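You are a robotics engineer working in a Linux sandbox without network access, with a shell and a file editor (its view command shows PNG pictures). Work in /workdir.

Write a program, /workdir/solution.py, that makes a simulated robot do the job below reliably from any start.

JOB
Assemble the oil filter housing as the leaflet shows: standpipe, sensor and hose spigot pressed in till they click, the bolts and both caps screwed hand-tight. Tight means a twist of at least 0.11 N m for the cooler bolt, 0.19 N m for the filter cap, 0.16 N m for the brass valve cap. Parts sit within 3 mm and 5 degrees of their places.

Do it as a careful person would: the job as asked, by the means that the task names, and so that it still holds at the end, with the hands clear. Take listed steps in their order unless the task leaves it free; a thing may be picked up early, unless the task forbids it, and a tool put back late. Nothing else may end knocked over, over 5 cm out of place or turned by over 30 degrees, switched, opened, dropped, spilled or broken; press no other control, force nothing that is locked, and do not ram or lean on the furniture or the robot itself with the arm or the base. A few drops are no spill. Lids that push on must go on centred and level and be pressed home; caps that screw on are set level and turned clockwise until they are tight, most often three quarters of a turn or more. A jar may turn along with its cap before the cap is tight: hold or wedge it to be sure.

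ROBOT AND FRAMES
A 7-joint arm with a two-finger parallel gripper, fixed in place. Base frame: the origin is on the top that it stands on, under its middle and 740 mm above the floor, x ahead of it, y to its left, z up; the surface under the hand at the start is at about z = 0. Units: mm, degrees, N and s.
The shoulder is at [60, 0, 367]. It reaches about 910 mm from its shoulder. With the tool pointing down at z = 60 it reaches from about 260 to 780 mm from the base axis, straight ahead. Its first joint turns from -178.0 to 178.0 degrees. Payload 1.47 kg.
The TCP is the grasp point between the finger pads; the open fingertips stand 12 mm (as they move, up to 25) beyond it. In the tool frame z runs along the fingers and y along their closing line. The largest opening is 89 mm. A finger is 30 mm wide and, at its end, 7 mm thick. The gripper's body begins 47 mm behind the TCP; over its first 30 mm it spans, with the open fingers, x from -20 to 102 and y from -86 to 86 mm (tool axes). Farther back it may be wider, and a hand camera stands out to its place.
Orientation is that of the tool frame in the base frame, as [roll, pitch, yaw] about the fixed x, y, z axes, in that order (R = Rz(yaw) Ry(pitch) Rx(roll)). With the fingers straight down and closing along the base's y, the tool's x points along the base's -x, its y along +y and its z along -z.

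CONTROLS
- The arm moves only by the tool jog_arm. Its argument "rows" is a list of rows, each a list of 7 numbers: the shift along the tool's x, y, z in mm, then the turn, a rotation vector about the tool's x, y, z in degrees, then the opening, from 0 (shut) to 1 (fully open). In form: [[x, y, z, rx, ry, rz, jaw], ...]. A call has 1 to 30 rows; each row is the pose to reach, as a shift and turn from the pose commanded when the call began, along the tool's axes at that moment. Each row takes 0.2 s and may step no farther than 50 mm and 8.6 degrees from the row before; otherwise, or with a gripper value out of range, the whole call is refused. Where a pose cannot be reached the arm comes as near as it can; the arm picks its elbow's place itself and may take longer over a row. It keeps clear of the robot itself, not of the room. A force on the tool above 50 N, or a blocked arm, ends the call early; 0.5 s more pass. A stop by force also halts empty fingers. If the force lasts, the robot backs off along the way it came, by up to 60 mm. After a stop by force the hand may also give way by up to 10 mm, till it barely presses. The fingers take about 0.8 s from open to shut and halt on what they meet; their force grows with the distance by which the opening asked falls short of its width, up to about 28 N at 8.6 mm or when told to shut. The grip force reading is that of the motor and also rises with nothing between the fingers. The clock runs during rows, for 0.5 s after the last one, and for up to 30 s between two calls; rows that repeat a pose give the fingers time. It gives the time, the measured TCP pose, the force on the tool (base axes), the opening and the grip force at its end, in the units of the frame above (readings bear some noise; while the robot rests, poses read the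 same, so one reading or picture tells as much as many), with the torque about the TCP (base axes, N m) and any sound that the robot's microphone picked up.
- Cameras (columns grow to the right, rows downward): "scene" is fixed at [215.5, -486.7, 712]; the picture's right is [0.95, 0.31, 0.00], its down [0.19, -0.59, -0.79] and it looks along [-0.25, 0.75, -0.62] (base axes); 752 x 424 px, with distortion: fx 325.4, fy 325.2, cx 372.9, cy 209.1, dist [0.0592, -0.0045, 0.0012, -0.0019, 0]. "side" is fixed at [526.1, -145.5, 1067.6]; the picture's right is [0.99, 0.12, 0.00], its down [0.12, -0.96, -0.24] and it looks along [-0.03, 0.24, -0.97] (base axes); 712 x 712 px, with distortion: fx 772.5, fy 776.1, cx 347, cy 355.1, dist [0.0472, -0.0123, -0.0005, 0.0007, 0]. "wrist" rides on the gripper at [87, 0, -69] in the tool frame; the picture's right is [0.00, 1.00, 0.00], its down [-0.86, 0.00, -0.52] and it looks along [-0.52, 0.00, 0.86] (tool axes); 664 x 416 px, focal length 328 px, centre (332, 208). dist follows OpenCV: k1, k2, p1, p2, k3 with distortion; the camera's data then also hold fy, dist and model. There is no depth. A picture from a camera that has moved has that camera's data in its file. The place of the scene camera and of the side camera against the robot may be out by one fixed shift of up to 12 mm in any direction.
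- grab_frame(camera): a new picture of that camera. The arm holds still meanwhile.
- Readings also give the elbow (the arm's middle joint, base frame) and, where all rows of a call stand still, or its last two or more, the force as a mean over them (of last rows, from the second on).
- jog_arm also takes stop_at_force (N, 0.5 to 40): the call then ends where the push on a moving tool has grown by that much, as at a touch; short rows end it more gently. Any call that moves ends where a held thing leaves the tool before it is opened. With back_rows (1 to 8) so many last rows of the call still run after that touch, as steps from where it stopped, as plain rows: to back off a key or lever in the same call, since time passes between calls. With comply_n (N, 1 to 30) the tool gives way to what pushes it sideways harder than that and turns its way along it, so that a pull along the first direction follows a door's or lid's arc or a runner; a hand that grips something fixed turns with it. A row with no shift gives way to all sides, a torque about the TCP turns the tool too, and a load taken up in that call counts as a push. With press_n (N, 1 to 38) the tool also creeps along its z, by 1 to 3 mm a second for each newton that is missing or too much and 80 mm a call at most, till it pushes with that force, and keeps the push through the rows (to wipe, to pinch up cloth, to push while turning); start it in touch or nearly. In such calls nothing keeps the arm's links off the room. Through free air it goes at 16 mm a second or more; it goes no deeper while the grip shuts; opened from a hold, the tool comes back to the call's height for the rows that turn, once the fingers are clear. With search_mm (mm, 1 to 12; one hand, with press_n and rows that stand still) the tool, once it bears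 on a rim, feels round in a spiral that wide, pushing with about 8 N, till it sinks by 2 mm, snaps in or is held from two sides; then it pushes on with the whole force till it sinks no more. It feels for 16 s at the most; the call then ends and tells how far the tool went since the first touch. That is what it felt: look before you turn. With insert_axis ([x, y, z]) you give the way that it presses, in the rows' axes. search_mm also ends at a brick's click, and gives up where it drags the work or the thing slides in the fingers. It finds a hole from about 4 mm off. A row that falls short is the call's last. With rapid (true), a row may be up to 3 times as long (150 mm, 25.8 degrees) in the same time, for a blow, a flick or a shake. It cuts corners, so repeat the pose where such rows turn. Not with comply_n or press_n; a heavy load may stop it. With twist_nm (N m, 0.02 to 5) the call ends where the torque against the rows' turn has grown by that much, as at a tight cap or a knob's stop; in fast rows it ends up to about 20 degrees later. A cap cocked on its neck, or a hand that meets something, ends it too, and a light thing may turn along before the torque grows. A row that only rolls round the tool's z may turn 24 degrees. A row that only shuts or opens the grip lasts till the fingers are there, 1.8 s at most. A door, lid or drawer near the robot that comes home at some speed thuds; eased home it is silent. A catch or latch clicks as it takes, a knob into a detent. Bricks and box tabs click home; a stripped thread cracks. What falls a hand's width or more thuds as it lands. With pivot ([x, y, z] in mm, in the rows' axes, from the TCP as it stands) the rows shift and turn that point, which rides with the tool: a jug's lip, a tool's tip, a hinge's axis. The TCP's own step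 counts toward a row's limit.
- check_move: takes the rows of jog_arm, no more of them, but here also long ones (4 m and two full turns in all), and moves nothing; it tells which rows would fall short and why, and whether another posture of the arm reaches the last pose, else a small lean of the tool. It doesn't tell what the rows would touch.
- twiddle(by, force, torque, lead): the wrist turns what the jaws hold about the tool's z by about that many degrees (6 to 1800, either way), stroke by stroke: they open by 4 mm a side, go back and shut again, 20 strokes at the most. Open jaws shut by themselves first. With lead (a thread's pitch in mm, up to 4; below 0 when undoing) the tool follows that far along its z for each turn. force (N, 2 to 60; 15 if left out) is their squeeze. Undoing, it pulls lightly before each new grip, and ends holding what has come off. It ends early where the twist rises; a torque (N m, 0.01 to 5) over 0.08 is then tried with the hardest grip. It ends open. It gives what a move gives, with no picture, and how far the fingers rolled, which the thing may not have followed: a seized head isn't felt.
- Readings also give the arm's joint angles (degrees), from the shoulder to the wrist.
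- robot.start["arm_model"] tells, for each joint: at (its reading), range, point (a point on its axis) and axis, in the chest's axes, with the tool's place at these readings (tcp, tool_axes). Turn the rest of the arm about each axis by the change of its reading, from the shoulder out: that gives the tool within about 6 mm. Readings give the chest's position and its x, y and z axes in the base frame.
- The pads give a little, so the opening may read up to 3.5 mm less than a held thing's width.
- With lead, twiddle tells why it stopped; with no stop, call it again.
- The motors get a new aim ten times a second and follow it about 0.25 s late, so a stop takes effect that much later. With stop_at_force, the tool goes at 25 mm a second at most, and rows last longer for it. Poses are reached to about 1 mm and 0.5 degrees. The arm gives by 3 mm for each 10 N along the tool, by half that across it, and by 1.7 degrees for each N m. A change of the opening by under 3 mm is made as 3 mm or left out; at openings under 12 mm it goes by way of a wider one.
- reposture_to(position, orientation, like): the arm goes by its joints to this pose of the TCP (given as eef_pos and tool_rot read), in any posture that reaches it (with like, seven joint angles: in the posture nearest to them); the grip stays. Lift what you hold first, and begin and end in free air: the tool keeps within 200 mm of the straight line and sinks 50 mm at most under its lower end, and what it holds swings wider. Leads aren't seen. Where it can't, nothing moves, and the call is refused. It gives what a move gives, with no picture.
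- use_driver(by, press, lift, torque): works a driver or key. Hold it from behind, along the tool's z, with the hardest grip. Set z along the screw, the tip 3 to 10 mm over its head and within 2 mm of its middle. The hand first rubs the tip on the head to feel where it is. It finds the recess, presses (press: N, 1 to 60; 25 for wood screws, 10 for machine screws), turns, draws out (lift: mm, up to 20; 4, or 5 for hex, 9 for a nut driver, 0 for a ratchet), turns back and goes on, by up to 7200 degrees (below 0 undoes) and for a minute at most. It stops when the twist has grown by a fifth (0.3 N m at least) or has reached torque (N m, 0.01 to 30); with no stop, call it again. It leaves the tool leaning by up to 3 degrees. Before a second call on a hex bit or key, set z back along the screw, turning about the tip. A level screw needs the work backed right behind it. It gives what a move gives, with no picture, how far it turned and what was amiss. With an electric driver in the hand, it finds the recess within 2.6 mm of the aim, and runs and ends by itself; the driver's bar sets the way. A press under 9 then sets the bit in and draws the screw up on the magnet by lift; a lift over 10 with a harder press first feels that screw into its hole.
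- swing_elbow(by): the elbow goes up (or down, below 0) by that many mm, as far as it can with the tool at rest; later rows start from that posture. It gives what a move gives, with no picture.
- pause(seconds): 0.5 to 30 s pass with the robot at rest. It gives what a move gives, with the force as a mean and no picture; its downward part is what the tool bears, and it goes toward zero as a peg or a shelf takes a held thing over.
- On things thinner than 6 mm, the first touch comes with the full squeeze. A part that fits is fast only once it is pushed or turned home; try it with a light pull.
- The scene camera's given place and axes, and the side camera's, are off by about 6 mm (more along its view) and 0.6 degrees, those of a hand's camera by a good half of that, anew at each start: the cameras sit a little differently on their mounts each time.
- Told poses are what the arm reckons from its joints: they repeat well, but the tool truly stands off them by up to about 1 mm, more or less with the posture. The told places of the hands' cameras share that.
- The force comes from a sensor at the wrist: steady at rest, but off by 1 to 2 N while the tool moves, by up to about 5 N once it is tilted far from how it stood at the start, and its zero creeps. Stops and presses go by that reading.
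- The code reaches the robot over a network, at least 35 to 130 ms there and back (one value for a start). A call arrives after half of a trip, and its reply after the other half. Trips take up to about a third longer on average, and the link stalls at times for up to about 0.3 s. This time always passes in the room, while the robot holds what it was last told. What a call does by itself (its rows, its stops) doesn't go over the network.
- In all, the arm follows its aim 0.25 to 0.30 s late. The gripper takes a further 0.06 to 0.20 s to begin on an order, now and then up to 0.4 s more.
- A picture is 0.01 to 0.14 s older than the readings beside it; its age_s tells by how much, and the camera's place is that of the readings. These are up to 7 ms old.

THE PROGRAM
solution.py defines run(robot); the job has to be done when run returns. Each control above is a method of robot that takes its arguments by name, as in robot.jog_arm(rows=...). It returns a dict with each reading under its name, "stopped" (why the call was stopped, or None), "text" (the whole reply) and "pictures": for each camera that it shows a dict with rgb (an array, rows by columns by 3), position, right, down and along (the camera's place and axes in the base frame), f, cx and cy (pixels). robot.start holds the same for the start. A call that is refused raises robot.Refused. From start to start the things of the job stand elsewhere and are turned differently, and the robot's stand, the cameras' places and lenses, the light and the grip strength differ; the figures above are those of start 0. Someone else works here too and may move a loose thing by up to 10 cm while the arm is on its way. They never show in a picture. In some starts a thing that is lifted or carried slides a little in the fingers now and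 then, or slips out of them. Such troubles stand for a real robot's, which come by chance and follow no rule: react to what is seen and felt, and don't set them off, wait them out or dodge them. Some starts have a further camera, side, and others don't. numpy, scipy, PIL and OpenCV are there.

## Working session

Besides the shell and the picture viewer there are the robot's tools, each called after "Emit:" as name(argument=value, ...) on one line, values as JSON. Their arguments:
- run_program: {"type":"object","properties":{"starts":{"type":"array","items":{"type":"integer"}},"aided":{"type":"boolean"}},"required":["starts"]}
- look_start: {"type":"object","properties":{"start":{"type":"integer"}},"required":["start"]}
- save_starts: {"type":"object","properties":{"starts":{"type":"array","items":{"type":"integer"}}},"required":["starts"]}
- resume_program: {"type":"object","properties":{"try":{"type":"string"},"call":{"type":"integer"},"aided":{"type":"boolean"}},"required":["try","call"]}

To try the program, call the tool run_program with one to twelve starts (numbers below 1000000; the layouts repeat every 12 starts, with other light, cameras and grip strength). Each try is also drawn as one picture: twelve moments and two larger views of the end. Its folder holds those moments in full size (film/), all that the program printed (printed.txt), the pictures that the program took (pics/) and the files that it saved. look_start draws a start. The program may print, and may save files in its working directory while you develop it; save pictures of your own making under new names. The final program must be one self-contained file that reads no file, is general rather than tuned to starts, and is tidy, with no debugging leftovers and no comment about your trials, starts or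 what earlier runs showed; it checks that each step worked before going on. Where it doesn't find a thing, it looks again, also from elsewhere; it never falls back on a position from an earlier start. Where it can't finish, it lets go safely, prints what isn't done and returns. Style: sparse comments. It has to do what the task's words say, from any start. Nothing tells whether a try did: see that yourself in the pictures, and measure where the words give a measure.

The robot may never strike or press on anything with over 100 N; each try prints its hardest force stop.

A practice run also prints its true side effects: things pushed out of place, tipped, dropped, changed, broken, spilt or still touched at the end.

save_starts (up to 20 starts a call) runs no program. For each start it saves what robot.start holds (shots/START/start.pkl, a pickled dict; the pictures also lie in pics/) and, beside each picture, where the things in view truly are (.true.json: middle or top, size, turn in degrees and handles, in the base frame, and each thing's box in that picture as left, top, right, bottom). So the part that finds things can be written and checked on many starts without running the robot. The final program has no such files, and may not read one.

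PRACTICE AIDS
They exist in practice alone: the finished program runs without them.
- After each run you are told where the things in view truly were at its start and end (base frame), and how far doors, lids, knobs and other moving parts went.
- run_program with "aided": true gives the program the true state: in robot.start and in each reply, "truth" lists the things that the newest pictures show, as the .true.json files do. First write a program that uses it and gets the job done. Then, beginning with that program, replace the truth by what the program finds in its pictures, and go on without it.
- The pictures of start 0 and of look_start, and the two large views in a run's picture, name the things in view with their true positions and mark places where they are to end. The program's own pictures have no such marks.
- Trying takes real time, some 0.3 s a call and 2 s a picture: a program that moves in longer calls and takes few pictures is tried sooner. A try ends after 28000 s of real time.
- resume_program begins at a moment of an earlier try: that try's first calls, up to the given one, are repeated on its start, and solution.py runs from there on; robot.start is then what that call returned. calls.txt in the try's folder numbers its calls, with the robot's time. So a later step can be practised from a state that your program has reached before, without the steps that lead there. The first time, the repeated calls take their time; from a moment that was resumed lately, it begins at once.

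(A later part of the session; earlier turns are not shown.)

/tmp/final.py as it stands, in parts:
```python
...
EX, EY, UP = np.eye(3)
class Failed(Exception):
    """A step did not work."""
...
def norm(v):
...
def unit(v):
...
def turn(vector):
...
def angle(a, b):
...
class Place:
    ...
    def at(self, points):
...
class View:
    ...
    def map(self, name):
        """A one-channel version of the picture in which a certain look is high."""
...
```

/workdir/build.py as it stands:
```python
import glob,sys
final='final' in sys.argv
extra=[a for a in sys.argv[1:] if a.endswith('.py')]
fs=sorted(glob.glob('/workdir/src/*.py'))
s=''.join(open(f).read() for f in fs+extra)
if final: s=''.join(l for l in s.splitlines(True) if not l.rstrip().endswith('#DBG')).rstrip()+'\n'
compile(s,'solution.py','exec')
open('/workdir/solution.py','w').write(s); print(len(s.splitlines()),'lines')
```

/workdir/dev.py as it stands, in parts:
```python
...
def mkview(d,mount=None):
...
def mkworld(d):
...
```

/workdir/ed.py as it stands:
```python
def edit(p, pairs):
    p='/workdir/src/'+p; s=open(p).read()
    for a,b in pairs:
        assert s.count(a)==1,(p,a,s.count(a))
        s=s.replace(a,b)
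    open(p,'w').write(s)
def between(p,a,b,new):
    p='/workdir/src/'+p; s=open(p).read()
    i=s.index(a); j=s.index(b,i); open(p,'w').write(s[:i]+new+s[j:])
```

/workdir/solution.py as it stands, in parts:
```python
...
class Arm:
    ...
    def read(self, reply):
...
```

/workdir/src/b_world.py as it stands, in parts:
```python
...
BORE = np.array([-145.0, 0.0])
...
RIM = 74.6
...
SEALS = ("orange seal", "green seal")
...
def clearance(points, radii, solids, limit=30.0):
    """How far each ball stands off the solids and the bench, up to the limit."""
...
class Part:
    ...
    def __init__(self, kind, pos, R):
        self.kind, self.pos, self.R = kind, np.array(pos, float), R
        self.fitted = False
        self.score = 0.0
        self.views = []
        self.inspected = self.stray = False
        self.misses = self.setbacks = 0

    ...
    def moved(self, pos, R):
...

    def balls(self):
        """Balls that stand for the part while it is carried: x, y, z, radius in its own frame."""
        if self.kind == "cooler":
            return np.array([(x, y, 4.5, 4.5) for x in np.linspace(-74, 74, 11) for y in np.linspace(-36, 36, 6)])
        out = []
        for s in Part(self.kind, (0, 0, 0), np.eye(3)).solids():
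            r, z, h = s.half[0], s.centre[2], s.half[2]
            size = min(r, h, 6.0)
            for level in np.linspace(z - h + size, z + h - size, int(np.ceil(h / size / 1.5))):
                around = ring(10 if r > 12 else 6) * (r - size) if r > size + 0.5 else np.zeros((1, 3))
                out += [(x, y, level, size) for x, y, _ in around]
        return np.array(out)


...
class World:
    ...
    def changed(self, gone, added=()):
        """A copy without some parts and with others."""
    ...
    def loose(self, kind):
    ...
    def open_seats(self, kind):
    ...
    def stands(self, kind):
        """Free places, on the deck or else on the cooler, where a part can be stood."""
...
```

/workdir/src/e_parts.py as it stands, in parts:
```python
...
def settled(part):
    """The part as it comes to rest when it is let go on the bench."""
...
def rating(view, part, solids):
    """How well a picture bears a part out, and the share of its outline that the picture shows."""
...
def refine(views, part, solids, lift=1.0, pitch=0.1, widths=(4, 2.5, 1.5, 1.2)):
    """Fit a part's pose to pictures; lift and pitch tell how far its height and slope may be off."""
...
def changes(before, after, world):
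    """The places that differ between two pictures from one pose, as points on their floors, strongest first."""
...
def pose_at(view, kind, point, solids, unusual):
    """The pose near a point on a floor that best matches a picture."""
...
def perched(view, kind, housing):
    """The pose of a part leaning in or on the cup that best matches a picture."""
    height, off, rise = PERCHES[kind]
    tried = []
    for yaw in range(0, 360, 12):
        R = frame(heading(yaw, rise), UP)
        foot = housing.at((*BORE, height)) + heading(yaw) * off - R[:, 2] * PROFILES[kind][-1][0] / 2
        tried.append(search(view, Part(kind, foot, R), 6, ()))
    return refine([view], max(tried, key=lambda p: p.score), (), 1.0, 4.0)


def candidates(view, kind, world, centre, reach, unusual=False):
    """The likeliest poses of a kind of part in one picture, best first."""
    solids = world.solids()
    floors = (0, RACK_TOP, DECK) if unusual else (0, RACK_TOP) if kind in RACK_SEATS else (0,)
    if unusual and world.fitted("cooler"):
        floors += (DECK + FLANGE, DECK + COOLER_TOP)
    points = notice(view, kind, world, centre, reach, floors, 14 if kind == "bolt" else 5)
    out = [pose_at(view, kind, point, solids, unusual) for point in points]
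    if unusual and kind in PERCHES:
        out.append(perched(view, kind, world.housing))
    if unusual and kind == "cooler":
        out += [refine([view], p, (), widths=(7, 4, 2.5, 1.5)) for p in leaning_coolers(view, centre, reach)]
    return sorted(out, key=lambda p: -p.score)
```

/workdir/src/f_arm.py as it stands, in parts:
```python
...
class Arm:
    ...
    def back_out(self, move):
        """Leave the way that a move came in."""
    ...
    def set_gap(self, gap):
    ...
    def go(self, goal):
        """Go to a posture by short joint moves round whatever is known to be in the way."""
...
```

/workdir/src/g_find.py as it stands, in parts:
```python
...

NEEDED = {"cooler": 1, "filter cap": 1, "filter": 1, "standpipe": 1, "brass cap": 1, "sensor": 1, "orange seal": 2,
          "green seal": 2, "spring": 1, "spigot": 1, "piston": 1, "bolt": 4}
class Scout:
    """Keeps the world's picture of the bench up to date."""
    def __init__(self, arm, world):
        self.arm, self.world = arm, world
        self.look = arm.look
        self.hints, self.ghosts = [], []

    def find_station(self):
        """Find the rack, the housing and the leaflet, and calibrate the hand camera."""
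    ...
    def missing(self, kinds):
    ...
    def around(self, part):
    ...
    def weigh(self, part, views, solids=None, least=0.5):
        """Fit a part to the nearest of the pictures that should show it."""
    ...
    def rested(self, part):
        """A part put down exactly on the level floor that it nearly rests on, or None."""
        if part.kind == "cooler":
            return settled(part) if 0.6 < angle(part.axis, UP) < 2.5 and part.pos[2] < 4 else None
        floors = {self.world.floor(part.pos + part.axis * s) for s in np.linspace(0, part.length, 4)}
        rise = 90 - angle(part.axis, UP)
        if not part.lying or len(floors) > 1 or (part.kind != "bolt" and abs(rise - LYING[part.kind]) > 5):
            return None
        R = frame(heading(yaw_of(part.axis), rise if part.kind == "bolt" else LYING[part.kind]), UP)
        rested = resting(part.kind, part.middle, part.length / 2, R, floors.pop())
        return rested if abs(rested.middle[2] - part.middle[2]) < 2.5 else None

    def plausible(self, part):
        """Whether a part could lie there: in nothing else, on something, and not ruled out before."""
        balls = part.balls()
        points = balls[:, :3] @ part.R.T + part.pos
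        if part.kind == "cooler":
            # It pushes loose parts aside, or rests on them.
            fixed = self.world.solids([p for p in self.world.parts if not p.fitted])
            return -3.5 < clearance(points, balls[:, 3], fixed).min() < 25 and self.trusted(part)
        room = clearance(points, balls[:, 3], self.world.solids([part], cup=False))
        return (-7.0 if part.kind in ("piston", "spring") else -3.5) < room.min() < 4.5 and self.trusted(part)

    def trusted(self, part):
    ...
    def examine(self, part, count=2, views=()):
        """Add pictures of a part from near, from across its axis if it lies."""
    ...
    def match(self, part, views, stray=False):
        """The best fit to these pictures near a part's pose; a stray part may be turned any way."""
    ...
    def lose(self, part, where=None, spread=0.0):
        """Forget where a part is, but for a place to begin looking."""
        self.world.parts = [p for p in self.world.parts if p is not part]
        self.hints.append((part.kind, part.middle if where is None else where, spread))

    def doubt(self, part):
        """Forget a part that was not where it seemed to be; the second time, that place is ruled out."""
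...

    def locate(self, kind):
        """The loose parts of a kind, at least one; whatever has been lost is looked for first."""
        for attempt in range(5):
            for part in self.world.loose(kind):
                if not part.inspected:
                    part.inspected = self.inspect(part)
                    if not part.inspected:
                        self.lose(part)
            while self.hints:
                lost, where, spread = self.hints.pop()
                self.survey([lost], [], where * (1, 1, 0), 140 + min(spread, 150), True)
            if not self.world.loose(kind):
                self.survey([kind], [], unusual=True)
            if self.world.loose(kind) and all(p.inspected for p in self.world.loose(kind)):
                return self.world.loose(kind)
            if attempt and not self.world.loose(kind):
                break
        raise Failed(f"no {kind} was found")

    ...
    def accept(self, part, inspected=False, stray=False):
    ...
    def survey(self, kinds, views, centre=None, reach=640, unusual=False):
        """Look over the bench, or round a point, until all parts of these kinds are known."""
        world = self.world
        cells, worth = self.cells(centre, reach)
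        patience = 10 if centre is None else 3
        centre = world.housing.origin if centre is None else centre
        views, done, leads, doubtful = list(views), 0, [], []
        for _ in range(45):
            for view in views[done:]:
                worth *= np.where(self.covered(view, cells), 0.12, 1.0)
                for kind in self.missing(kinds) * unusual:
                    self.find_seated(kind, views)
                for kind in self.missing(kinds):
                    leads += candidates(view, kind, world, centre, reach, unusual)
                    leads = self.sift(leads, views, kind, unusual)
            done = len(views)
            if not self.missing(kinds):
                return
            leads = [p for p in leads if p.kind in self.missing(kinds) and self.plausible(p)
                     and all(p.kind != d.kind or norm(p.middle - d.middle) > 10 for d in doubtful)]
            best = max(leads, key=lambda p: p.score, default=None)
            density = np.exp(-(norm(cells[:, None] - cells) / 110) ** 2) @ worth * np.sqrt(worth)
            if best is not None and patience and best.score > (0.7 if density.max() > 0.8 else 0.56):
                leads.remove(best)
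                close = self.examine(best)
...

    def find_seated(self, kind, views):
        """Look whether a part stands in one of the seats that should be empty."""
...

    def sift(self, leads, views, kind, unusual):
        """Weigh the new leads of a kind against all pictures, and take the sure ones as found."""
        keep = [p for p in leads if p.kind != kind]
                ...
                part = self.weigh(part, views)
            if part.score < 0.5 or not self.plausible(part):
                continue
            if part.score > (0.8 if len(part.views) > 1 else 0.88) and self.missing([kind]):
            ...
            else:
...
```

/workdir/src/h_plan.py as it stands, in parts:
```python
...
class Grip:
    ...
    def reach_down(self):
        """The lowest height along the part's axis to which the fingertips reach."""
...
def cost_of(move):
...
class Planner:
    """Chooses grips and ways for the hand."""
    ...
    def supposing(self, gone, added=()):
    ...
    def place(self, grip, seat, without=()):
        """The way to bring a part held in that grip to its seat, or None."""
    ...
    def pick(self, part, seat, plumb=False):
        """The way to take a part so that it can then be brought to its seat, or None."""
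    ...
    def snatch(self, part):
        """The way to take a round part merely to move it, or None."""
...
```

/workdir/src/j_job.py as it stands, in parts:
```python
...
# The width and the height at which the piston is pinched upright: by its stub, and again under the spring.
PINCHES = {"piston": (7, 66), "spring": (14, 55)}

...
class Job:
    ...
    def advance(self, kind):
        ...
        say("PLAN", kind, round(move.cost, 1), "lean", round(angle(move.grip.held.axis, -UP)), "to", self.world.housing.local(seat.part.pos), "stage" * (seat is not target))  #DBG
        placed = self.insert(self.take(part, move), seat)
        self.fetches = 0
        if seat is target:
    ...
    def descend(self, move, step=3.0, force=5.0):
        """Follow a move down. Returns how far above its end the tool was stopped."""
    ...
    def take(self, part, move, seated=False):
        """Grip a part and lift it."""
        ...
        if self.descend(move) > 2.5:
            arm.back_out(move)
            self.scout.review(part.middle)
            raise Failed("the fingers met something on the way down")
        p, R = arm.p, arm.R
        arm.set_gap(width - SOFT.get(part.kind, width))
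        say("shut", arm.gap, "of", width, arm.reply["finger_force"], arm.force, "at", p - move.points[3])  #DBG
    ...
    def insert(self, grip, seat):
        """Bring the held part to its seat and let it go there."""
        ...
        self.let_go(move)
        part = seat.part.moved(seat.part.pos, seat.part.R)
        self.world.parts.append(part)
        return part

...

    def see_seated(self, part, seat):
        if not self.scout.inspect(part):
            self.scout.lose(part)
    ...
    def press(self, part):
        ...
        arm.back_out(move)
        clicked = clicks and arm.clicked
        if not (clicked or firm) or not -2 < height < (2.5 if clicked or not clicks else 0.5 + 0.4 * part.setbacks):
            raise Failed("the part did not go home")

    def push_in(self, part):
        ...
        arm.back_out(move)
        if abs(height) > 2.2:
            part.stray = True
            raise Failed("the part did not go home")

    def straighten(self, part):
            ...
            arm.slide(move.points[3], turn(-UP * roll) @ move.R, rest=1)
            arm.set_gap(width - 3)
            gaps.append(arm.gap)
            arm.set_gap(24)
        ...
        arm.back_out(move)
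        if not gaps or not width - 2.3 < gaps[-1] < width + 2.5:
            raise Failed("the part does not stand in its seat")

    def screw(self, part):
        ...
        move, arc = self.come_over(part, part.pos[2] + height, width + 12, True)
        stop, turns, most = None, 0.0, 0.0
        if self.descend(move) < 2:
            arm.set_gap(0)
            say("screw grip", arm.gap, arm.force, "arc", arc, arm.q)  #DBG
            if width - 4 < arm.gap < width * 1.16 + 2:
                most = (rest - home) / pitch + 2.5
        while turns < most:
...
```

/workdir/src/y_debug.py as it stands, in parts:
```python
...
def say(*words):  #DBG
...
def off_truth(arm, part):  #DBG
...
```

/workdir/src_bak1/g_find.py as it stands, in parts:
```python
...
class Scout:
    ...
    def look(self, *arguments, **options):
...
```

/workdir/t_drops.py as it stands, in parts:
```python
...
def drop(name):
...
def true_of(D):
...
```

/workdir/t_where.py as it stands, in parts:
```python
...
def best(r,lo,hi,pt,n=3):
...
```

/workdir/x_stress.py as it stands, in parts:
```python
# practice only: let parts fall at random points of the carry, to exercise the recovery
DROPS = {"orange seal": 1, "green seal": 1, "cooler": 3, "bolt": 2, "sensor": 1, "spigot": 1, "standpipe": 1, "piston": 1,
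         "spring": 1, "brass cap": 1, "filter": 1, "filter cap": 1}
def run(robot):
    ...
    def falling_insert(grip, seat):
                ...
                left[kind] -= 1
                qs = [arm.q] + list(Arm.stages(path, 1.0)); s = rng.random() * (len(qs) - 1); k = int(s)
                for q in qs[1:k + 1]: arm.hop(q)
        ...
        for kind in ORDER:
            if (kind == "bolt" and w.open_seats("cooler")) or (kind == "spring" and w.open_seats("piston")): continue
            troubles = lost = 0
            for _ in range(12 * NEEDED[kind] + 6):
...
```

```bash
cd /workdir && python3 - <<'E'
from ed import *
edit('e_parts.py',[
('''    """The pose of a part leaning in or on the cup that best matches a picture."""''','''    """The pose of a part leaning in or on the cup, if a picture clearly shows one."""'''),
('''    return refine([view], max(tried, key=lambda p: p.score), (), 1.0, 4.0)
''','''    best = refine([view], max(tried, key=lambda p: p.score), (), 1.0, 4.0)
    return [best] if best.score > 0.78 else []
'''),
('''        out.append(perched(view, kind, world.housing))''','''        out += perched(view, kind, world.housing)'''),
])
edit('b_world.py',[
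('''        self.views = []
''','''        self.views, self.hints = [], []
'''),
('''    def balls(self):
''','''    def room(self, solids):
        """How far the part stands off the solids and the bench."""
        balls = self.balls()
        return clearance(balls[:, :3] @ self.R.T + self.pos, balls[:, 3], solids).min()

    def balls(self):
'''),
])
edit('g_find.py',[
('''        self.hints, self.ghosts = [], []
''','''        self.hints, self.ghosts = [], []
        self.memory = None
'''),
('''        balls = part.balls()
        points = balls[:, :3] @ part.R.T + part.pos
        if part.kind == "cooler":
            # It pushes loose parts aside, or rests on them.
            fixed = self.world.solids([p for p in self.world.parts if not p.fitted])
            return -3.5 < clearance(points, balls[:, 3], fixed).min() < 25 and self.trusted(part)
        room = clearance(points, balls[:, 3], self.world.solids([part], cup=False))
        return (-7.0 if part.kind in ("piston", "spring") else -3.5) < room.min() < 4.5 and self.trusted(part)
''','''        if part.kind == "cooler":
            # It pushes loose parts aside, or rests on them.
            fixed = self.world.solids([p for p in self.world.parts if not p.fitted])
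            return -3.5 < part.room(fixed) < 25 and self.trusted(part)
        depth = 7 if part.kind in ("piston", "spring") else 20 if part.middle[2] > RIM + 55 else 3.5
        return -depth < part.room(self.world.solids([part], cup=False)) < 4.5 and self.trusted(part)
'''),
('''        self.hints.append((part.kind, part.middle if where is None else where, spread))
''','''        self.hints += part.hints + [(part.kind, part.middle if where is None else where, spread)]
'''),
('''    def locate(self, kind):
''','''    def expect(self, part):
        """Take note of a part that has just been put in its place."""
        self.ghosts = [g for g in self.ghosts if norm(g.middle - part.middle) > 20]
        self.world.parts.append(part)

    def memorise(self, part, seat):
        """Keep a picture of the way that a part is to go; if it falls, it shows as what has changed."""
        middle = (part.middle + seat.part.middle) / 2
        way = unit(part.middle - seat.part.middle)
        try:
            view = self.look(middle, 340, prefer=lambda axes: 1 - abs(axes[:, 0] @ way), upper=70)
            self.memory = (part.kind, part.middle, view, self.arm.q, self.arm.gap)
        except Failed:
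            self.memory = None

    def compare(self, kind):
        """Look for a part where the bench differs from the picture that was kept."""
        if self.memory is None or self.memory[0] != kind or not self.missing([kind]):
            return
        _, origin, before, q, gap = self.memory
        self.arm.go(q)
        self.arm.set_gap(gap)
        view, solids = self.arm.view(), self.world.solids()
        for point in [p for p in changes(before, view, self.world) if norm((p - origin)[:2]) > 14][:2]:
            guess = pose_at(view, kind, point, solids, True)
            views = self.examine(guess, 3)
            guesses = [guess] + [pose_at(v, kind, point, solids, True) for v in views]
            found = max((self.match(g, views) for g in guesses if views), key=lambda p: p.score, default=guess)
            say("compared", round(found.score, 2), found.middle, round(angle(found.axis, UP)), off_truth(self.arm, found))  #DBG
            if found.score > 0.55 and self.plausible(found):
                return self.accept(found, True)

    def locate(self, kind):
'''),
('''                lost, where, spread = self.hints.pop()
                self.survey([lost], [], where * (1, 1, 0), 140 + min(spread, 150), True)
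''','''                lost, where, spread = hint = self.hints.pop()
                known = self.world.loose(lost)
                self.compare(lost)
                self.survey([lost], [], where * (1, 1, 0), 140 + min(spread, 150), True)
                for part in self.world.loose(lost):
                    # Should it prove to be something else, the search goes on from here.
                    part.hints = part.hints if part in known else [hint]
'''),
('''                    if not part.inspected:
                        self.lose(part)
''','''                    if not part.inspected:
                        (self.doubt if part.stray else self.lose)(part)
'''),
('''                for kind in self.missing(kinds) * unusual:
                    self.find_seated(kind, views)
                for kind in self.missing(kinds):
                    leads += candidates(view, kind, world, centre, reach, unusual)
                    leads = self.sift(leads, views, kind, unusual)
            done = len(views)
''','''                for kind in self.missing(kinds):
                    leads += candidates(view, kind, world, centre, reach, unusual)
                    leads = self.sift(leads, views, kind, unusual)
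            done = len(views)
            seats = [seat for seat in seats if not self.try_seat(seat, views)]
'''),
('''        views, done, leads, doubtful = list(views), 0, [], []
''','''        views, done, leads, doubtful = list(views), 0, [], []
        seats = [seat for kind in kinds * unusual for seat in world.open_seats(kind)
                 if norm((seat.part.pos - centre)[:2]) < reach - 70 and self.trusted(seat.part)]
'''),
('''            if part.score < 0.5 or not self.plausible(part):
''','''            if unusual and part.score > 0.75:
                self.make_room(part, views)
            if part.score < 0.5 or not self.plausible(part):
'''),
('''    def sift(self, leads, views, kind, unusual):
''','''    def make_room(self, part, views):
        """Forget the loose parts that were where this one is, and are no longer seen there."""
        for other in [p for p in self.world.parts if not p.fitted and part.room(p.solids()) < -3.5]:
            seen = self.weigh(other, views)
            if seen.views and seen.score < 0.5:
                self.lose(other)

    def sift(self, leads, views, kind, unusual):
'''),
])
between('g_find.py','    def find_seated(','    def make_room(','''    def try_seat(self, seat, views):
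        """Look whether a lost part stands in a seat. Tells whether that is settled."""
        part = seat.part
        if not self.missing([part.kind]) or any(map(seat.holds, self.world.loose(part.kind))):
            return True
        if not any(norm(v.eye - part.middle) < 330 and rating(v, part, self.around(part))[1] > 0.3 for v in views):
            return False
        if self.weigh(part, views, least=0.3).score < 0.6:
            return False
        # From straight above an empty seat looks much like its part.
        found = self.weigh(part, self.examine(part), least=0.3)
        say("seat", part.kind, round(found.score, 2), found.pos - part.pos, off_truth(self.arm, found))  #DBG
        if found.score > 0.7 and norm(found.pos - part.pos) < 3:
            self.accept(found, True, part.kind in SEALS)
        return True

''')
edit('j_job.py',[
('''PINCHES = {"piston": (7, 66), "spring": (14, 55)}''','''PINCHES = {"piston": (8, 66), "spring": (14, 55)}'''),
('''            arm.set_gap(width - 3)
''','''            arm.set_gap(width - 4)
'''),
('''        if not gaps or not width - 2.3 < gaps[-1] < width + 2.5:
''','''        self.check_present(part, not gaps or gaps[-1] > width - 1.8)
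        if not gaps or gaps[-1] > width + 2:
'''),
('''        placed = self.insert(self.take(part, move), seat)
''','''        if kind == "piston":
            # Grey like the housing, it would be hard to find there.
            self.scout.memorise(part, seat)
        placed = self.insert(self.take(part, move), seat)
'''),
('''        part = seat.part.moved(seat.part.pos, seat.part.R)
        self.world.parts.append(part)
''','''        part = seat.part.moved(seat.part.pos, seat.part.R)
        self.scout.expect(part)
'''),
('''    def see_seated(self, part, seat):
''','''    def check_present(self, part, felt):
        if not felt:
            self.scout.doubt(part)
            raise Failed("the fingers found nothing in the seat")

    def see_seated(self, part, seat):
'''),
('''        clicked = clicks and arm.clicked
''','''        clicked = clicks and arm.clicked
        self.check_present(part, firm or clicked or height > -2)
'''),
('''        if abs(height) > 2.2:
            part.stray = True
''','''        self.check_present(part, height > -2.2)
        if height > 2.2:
            part.stray = True
'''),
('''        stop, turns, most = None, 0.0, 0.0
        if self.descend(move) < 2:
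            arm.set_gap(0)
''','''        stop, turns, most, felt = None, 0.0, 0.0, True
        if self.descend(move) < 2:
            arm.set_gap(0)
            felt = arm.gap > width - 4
'''),
('''            if width - 4 < arm.gap < width * 1.16 + 2:
''','''            if felt and arm.gap < width * 1.16 + 2:
'''),
('''        arm.back_out(move)
        if abs(height) > 2:
            raise Failed("the part did not screw down")
''','''        arm.back_out(move)
        self.check_present(part, felt)
        if abs(height) > 2:
            raise Failed("the part did not screw down")
'''),
])
E
grep -h "top -[2-9]" runs/0{29,30,31}_*/trace.txt | head -20; grep -h "screw grip" runs/0{28,29,30,31}_*/trace.txt | awk '$5<10' | head; grep -h "\] seat " runs/0{28,29,30,31}_*/trace.txt | awk '{print $4,$5,$6}' | sort | uniq -c | sort -k2 | tail -50 | tr '\n' ';'
```

```text
## [281] top -2.6
## [592] screw grip 0.0 [-0.1  0.   0.1] arc 360 [-15.4  26.9  -2.2 125.5   1.9  27.6  -9. ]
## [602] screw grip 0.0 [-0.2  0.   0.2] arc 360 [-12.1  27.   -5.4 125.5   5.   27.8 -11.2]
      5 sensor 0.33 [-3.41;      1 sensor 0.33 [-4.46;      8 sensor 0.34 [-4.4;      1 sensor 0.36 [;      4 sensor 0.36 [-4.26;      4 sensor 0.36 [-4.95;      2 sensor 0.37 [-0.85;      1 sensor 0.37 [-1.1;      8 sensor 0.38 [;      2 sensor 0.38 [-1.29;      2 sensor 0.38 [-4.97;      3 sensor 0.39 [;      5 sensor 0.39 [-1.;      1 sensor 0.39 [-2.15;      2 sensor 0.4 [;      4 sensor 0.4 [-3.65;      8 sensor 0.4 [-5.23;      4 sensor 0.41 [-0.5;      2 sensor 0.41 [-3.24;      2 sensor 0.43 [;      4 sensor 0.43 [-1.52;      8 sensor 0.44 [;      3 sensor 0.44 [-1.03;      8 sensor 0.44 [-1.97;      3 sensor 0.45 [-1.63;     11 sensor 0.46 [;      4 sensor 0.46 [-2.04;      8 sensor 0.47 [;      3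 sensor 0.47 [-2.12;      4 sensor 0.48 [;      4 sensor 0.48 [-2.48;      1 sensor 0.49 [-0.7;      2 sensor 0.5 [;      1 sensor 0.5 [-1.31;      6 sensor 0.5 [-1.84;      4 sensor 0.5 [-1.85;     11 sensor 0.51 [;      3 sensor 0.52 [;      2 sensor 0.52 [-1.18;      1 sensor 0.52 [-2.71;      5 sensor 0.54 [-2.23;      9 sensor 0.54 [-2.76;      9 sensor 0.54 [0.25;      7 sensor 0.55 [;      5 sensor 0.55 [-2.59;     10 sensor 0.59 [;      1 sensor 0.64 [-1.99;      1 sensor 0.65 [-1.22;      1 spigot 0.45 [-1.47;      1 spigot 0.48 [-3.66;
```

```bash
cd /workdir && python3 - <<'E'
from ed import *
edit('g_find.py',[
('''            done = len(views)
            seats = [seat for seat in seats if not self.try_seat(seat, views)]
''','''            done = len(views)
'''),
('''        for _ in range(45):
            for view in views[done:]:
''','''        for _ in range(45):
            seats = [seat for seat in seats if not self.try_seat(seat, views)]
            for view in views[done:]:
'''),
])
E
cat t_odd.py; export OMP_NUM_THREADS=1; python3 - <<'E'
from t_drops import *
import types
for kind,ns in (('standpipe','105 107'),('filter cap','103 104'),('brass cap','101')):
  for n in ns.split():
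    D=drop(kind.replace(' ','_')+'-'+n); c,tilt=true_of(D); w=mkworld(D[0]); s=Scout.__new__(Scout); s.world=w; s.ghosts=[]
    V=[mkview(d) for d in D[:2]]
    p=max([p for v in V for p in candidates(v,kind,w,c*(1,1,0),150,True)],key=lambda p:p.score); p=s.weigh(p,V)
    print(kind,n,round(p.score,2),p.middle-c,s.plausible(p)); w.parts.append(p)
    arm=types.SimpleNamespace(q=D[0]['q'],rng=np.random.default_rng(0)); P=Planner(arm,w); t0=time.time()
    print('  weigh with walls',round(s.weigh(p,V).score,2))
    seat=w.open_seats(kind)[0] if kind!='brass cap' else w.stands(kind)[0]
    m=P.pick(p,seat); print('  pick',cost_of(m),m and (m.grip.held.middle,round(angle(m.grip.held.axis,-UP)),round(angle(m.R[:,2],-UP)),m.grip.reach_down()),round(time.time()-t0,1))
    m=P.snatch(p); print('  snatch',cost_of(m),m and (m.grip.width,m.grip.held.middle),round(time.time()-t0,1))
    for k in range(8 if kind=='standpipe' else 0):
        q=p.moved(w.housing.at((*BORE,0))+turn(UP*45*k)@(p.pos-w.housing.at((*BORE,0))),turn(UP*45*k)@p.R); P2=P.supposing([p],[q])
        print('    ',k,round(cost_of(P2.pick(q,seat)),1),round(cost_of(P2.snatch(q)),1),end='')
    print()
E
```

```text
exec(open('/workdir/t_seq.py').read().split("if __name__=='__main__':\n    from multiprocessing import Pool\n    for l in Pool(2).imap(one,[int(a) for a in sys.argv[1:]] or range(12)): print(l,flush=True)")[0])
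def fit_upto(w,kind):
    for k in ORDER[:ORDER.index(kind)]:
        for part,seat in zip(w.loose(k),w.open_seats(k)):
            w.parts.remove(part); seat.part.fitted=True; seat.part.pos[2]=HEIGHTS[k][1]; w.parts.append(seat.part)
def case(a):
    L,kind,n=a; rng=np.random.default_rng(L*100+n+len(kind)); T=time.process_time()
    job,w,out=make(L); fit_upto(w,kind)
    loose=w.loose(kind)
    for part,seat in zip(loose[1:],w.open_seats(kind)):
        w.parts.remove(part); seat.part.fitted=True; seat.part.pos[2]=HEIGHTS[kind][1]; w.parts.append(seat.part)
    w.parts.remove(loose[0])
    rise=rng.choice([-12,-8,8,15]) if kind=='bolt' else LYING[kind]
    while True:
        xy=w.housing.at([rng.uniform(-250,330),rng.uniform(-220,120),0])
        p=resting(kind,xy,loose[0].length/2,frame(heading(rng.uniform(0,360),rise),UP),w.floor(xy))
        b=p.balls()
        if clearance(b[:,:3]@p.R.T+p.pos+UP*2,b[:,3],w.solids()).min()>0 and len({w.floor(p.pos+p.axis*s) for s in (0,p.length)})==1 and norm((xy-SHOULDER)[:2])>200: break
    w.parts.append(p)
    play(job,w,out,[kind])
    return f'{L} {kind} rise {rise} at {w.housing.local(p.middle).round()} ({time.process_time()-T:.0f}s) '+' '.join(out)
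if __name__=='__main__':
    from multiprocessing import Pool
    kinds=[k.replace('_',' ') for k in sys.argv[1:]] or ['orange seal','green seal','bolt','piston','spring','brass cap','filter']
    for l in Pool(2).imap(case,[(L,k,0) for k in kinds for L in range(0,12,2)]): print(l,flush=True)
standpipe 105 0.76 [0.27 0.46 0.79] True
  weigh with walls 0.88
  pick 1.5300093120520424 (array([-21.48,   0.  ,  29.53]), 48, 7, 49.48125520510039) 0.4
  snatch 2.196205675383876 (np.float64(20.0), array([-25.88,   0.92,  33.92])) 0.5
     0 1.5 2.1     1 1.7 2.3     2 2.1 2.4     3 1.5 2.1     4 1.5 2.3     5 1.5 2.3     6 1.5 2.5     7 1.5 2.5
standpipe 107 0.71 [-0.12 -0.47  1.21] True
  weigh with walls 0.87
  pick 1.7027869708710548 (array([-21.48,   0.  ,  29.53]), 48, 9, 49.48125520510039) 0.3
  snatch 2.157956410056319 (np.float64(20.0), array([20.52,  0.38, 29.54])) 0.4
     0 1.7 2.5     1 1.5 2.2     2 1.4 2.2     3 1.4 2.1     4 1.4 2.2     5 1.4 2.3     6 1.4 2.2     7 1.5 2.4
filter cap 103 0.92 [0.09 0.88 0.6 ] True
  weigh with walls 0.92
  pick 1.6338247479267394 (array([0.44, 0.  , 8.74]), 12, 39, 24.777368792324715) 0.3
  snatch 2.1581731015250263 (np.float64(58.0), array([ 2.23,  3.1 , 12.78])) 0.4

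filter cap 104 0.85 [-0.09  1.15  1.1 ] True
  weigh with walls 0.84
  pick 3.63198331661048 (array([-0.  ,  0.  ,  4.13]), 45, 22, 17.039844891608507) 0.3
  snatch 3.2315085809883723 (np.float64(58.0), array([18.51, -9.09, 17.55])) 0.6

brass cap 101 0.93 [-0.09  0.74  1.21] True
  weigh with walls 0.93
  pick 1.7422686358803166 (array([-9.5 ,  0.  , 13.85]), 90, 2, 15.999999999999998) 0.3
  snatch 2.0008882395587384 (np.float64(45.0), array([ 1.67,  0.13, 10.04])) 0.5
```

```bash
cd /workdir && python3 - <<'E'
s=open('x_stress.py').read()
s=s.replace('''DROPS = {"orange seal": 1, "green seal": 1, "cooler": 3, "bolt": 2, "sensor": 1, "spigot": 1, "standpipe": 1, "piston": 1,
         "spring": 1, "brass cap": 1, "filter": 1, "filter cap": 1}''','''DROPS = {"cooler": 0, "sensor": 1, "standpipe": 1, "piston": 3, "spring": 0, "brass cap": 1, "filter": 0, "filter cap": 1}''')
s=s.replace('''s = rng.random() * (len(qs) - 1); k = int(s)''','''s = (1 - rng.random() * (0.12 if kind in ("standpipe", "filter cap") else 1) - 1e-6) * (len(qs) - 1); k = int(s)''')
s=s.replace('''            if (kind == "bolt" and w.open_seats("cooler")) or (kind == "spring" and w.open_seats("piston")): continue
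''','''            if kind not in DROPS or (kind in ("spring", "brass cap") and w.open_seats("piston")) or (kind.startswith("filter") and w.open_seats("standpipe")): continue
''')
open('x_stress2.py','w').write(s)
E
export OMP_NUM_THREADS=1; timeout 500 python3 t_seq.py 0 3 7 10 | cut -c1-420; python3 build.py x_stress2.py; ls resume.txt 2>/dev/null; python3 -m pyflakes solution.py 2>/dev/null | head
```

```text
2983 lines
multiprocessing.pool.RemoteTraceback: 
"""
Traceback (most recent call last):
  File "/workdir/t_seq.py", line 41, in one
    T=time.process_time(); job,w,out=make(L); play(job,w,out,ORDER)
                                              ~~~~^^^^^^^^^^^^^^^^^
  File "/workdir/t_seq.py", line 37, in play
    try: job.advance(kind)
         ~~~~~~~~~~~^^^^^^
  File "/workdir/src/j_job.py", line 85, in advance
    self.scout.memorise(part, seat)
    ^^^^^^^^^^^^^^^^^^^
AttributeError: type object 'S' has no attribute 'memorise'
"""

The above exception was the direct cause of the following exception:

Traceback (most recent call last):
  File "/workdir/t_seq.py", line 45, in <module>
    for l in Pool(2).imap(one,[int(a) for a in sys.argv[1:]] or range(12)): print(l,flush=True)
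             ~~~~~~~~~~~~^^^^^^^^^^^^^^^^^^^^^^^^^^^^^^^^^^^^^^^^^^^^^^^^^
AttributeError: type object 'S' has no attribute 'memorise'
```

```bash
cd /workdir && grep -n "class S" -A6 t_seq.py | cut -c1-160; sed -i 's/^\( *\)class S:$/\1class S:\n\1    memorise=staticmethod(lambda *a: None)/' t_seq.py; export OMP_NUM_THREADS=1; timeout 500 python3 t_seq.py 0 3 7 10 2>&1 | cut -c1-420
```

```text
4:    class S:
5-        ghosts=[]
6-        def locate(k): return w.loose(k)
7-        def lose(p,*a): w.parts.remove(p)
8-        doubt=lose
9-        def inspect(p): return True
10-    job.scout=S
0 (19s) oraal:4(p2) oraal:4(p2) greal:3(p2) greal:4(p2) cooer:0(p0) bollt:3 bollt:2(s2,j11,a360) bollt:4(s1,j-15,a360) bollt:5(s1,j-8,a360) bollt:5(s1,j-5,a360) senor:2> senor:5(p0) DRAG spigot [-20.35  45.67   0.  ] tilt 36 spiot:4> spiot:3(p0) stape:5(p1) pison:3(n1,a360) sprng:4(n2,a360) braap:1(s1,j-20,a360) filer:1(p1) filap:1(s1,j-15,a360)
3 (19s) oraal:4(p2) oraal:4(p2) greal:3(p2) greal:3(p2) cooer:1(p1) bollt:4 bollt:2(s2,j11,a360) bollt:4(s1,j-13,a360) bollt:5(s1,j-4,a360) bollt:4> bollt:4(s2,j0,a360) senor:3> senor:5(p1) spiot:7(p1) stape:5(p1) pison:3(n2,a360) sprng:2(n2,a360) braap:1(s2,j-19,a360) filer:1(p1) filap:3(s2,j-21,a360)
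7 (21s) oraal:4(p2) oraal:4(p2) greal:3(p2) greal:3(p2) cooer:1(p0) bollt:4 bollt:2(s2,j-2,a360) bollt:7(s1,j-10,a360) bollt:3> bollt:5(s1,j-14,a360) bollt:4> bollt:4(s2,j-1,a360) senor:2> senor:5(p1) spiot:4(p0) stape:3> stape:4(p2) pison:4(n2,a360) sprng:3(n3,a360) braap:1(s2,j-10,a360) filer:1(p2) filap:1(s2,j-21,a360)
10 (19s) oraal:4(p2) oraal:4(p2) greal:3(p2) greal:3(p2) cooer:0(p1) bollt:5 bollt:2(s2,j-45,a360) bollt:7(s2,j-9,a360) bollt:3> bollt:5(s2,j7,a360) bollt:4> bollt:5(s2,j4,a360) senor:6(p1) spiot:3> spiot:4(p1) stape:7(p1) pison:5(n3,a360) sprng:4(n8,a70) braap:1(s7,j6,a70) filer:1(p1) filap:3(s2,j-25,a360)
```

```bash
cd /workdir && python3 build.py x_stress2.py
```

```text
2983 lines
```

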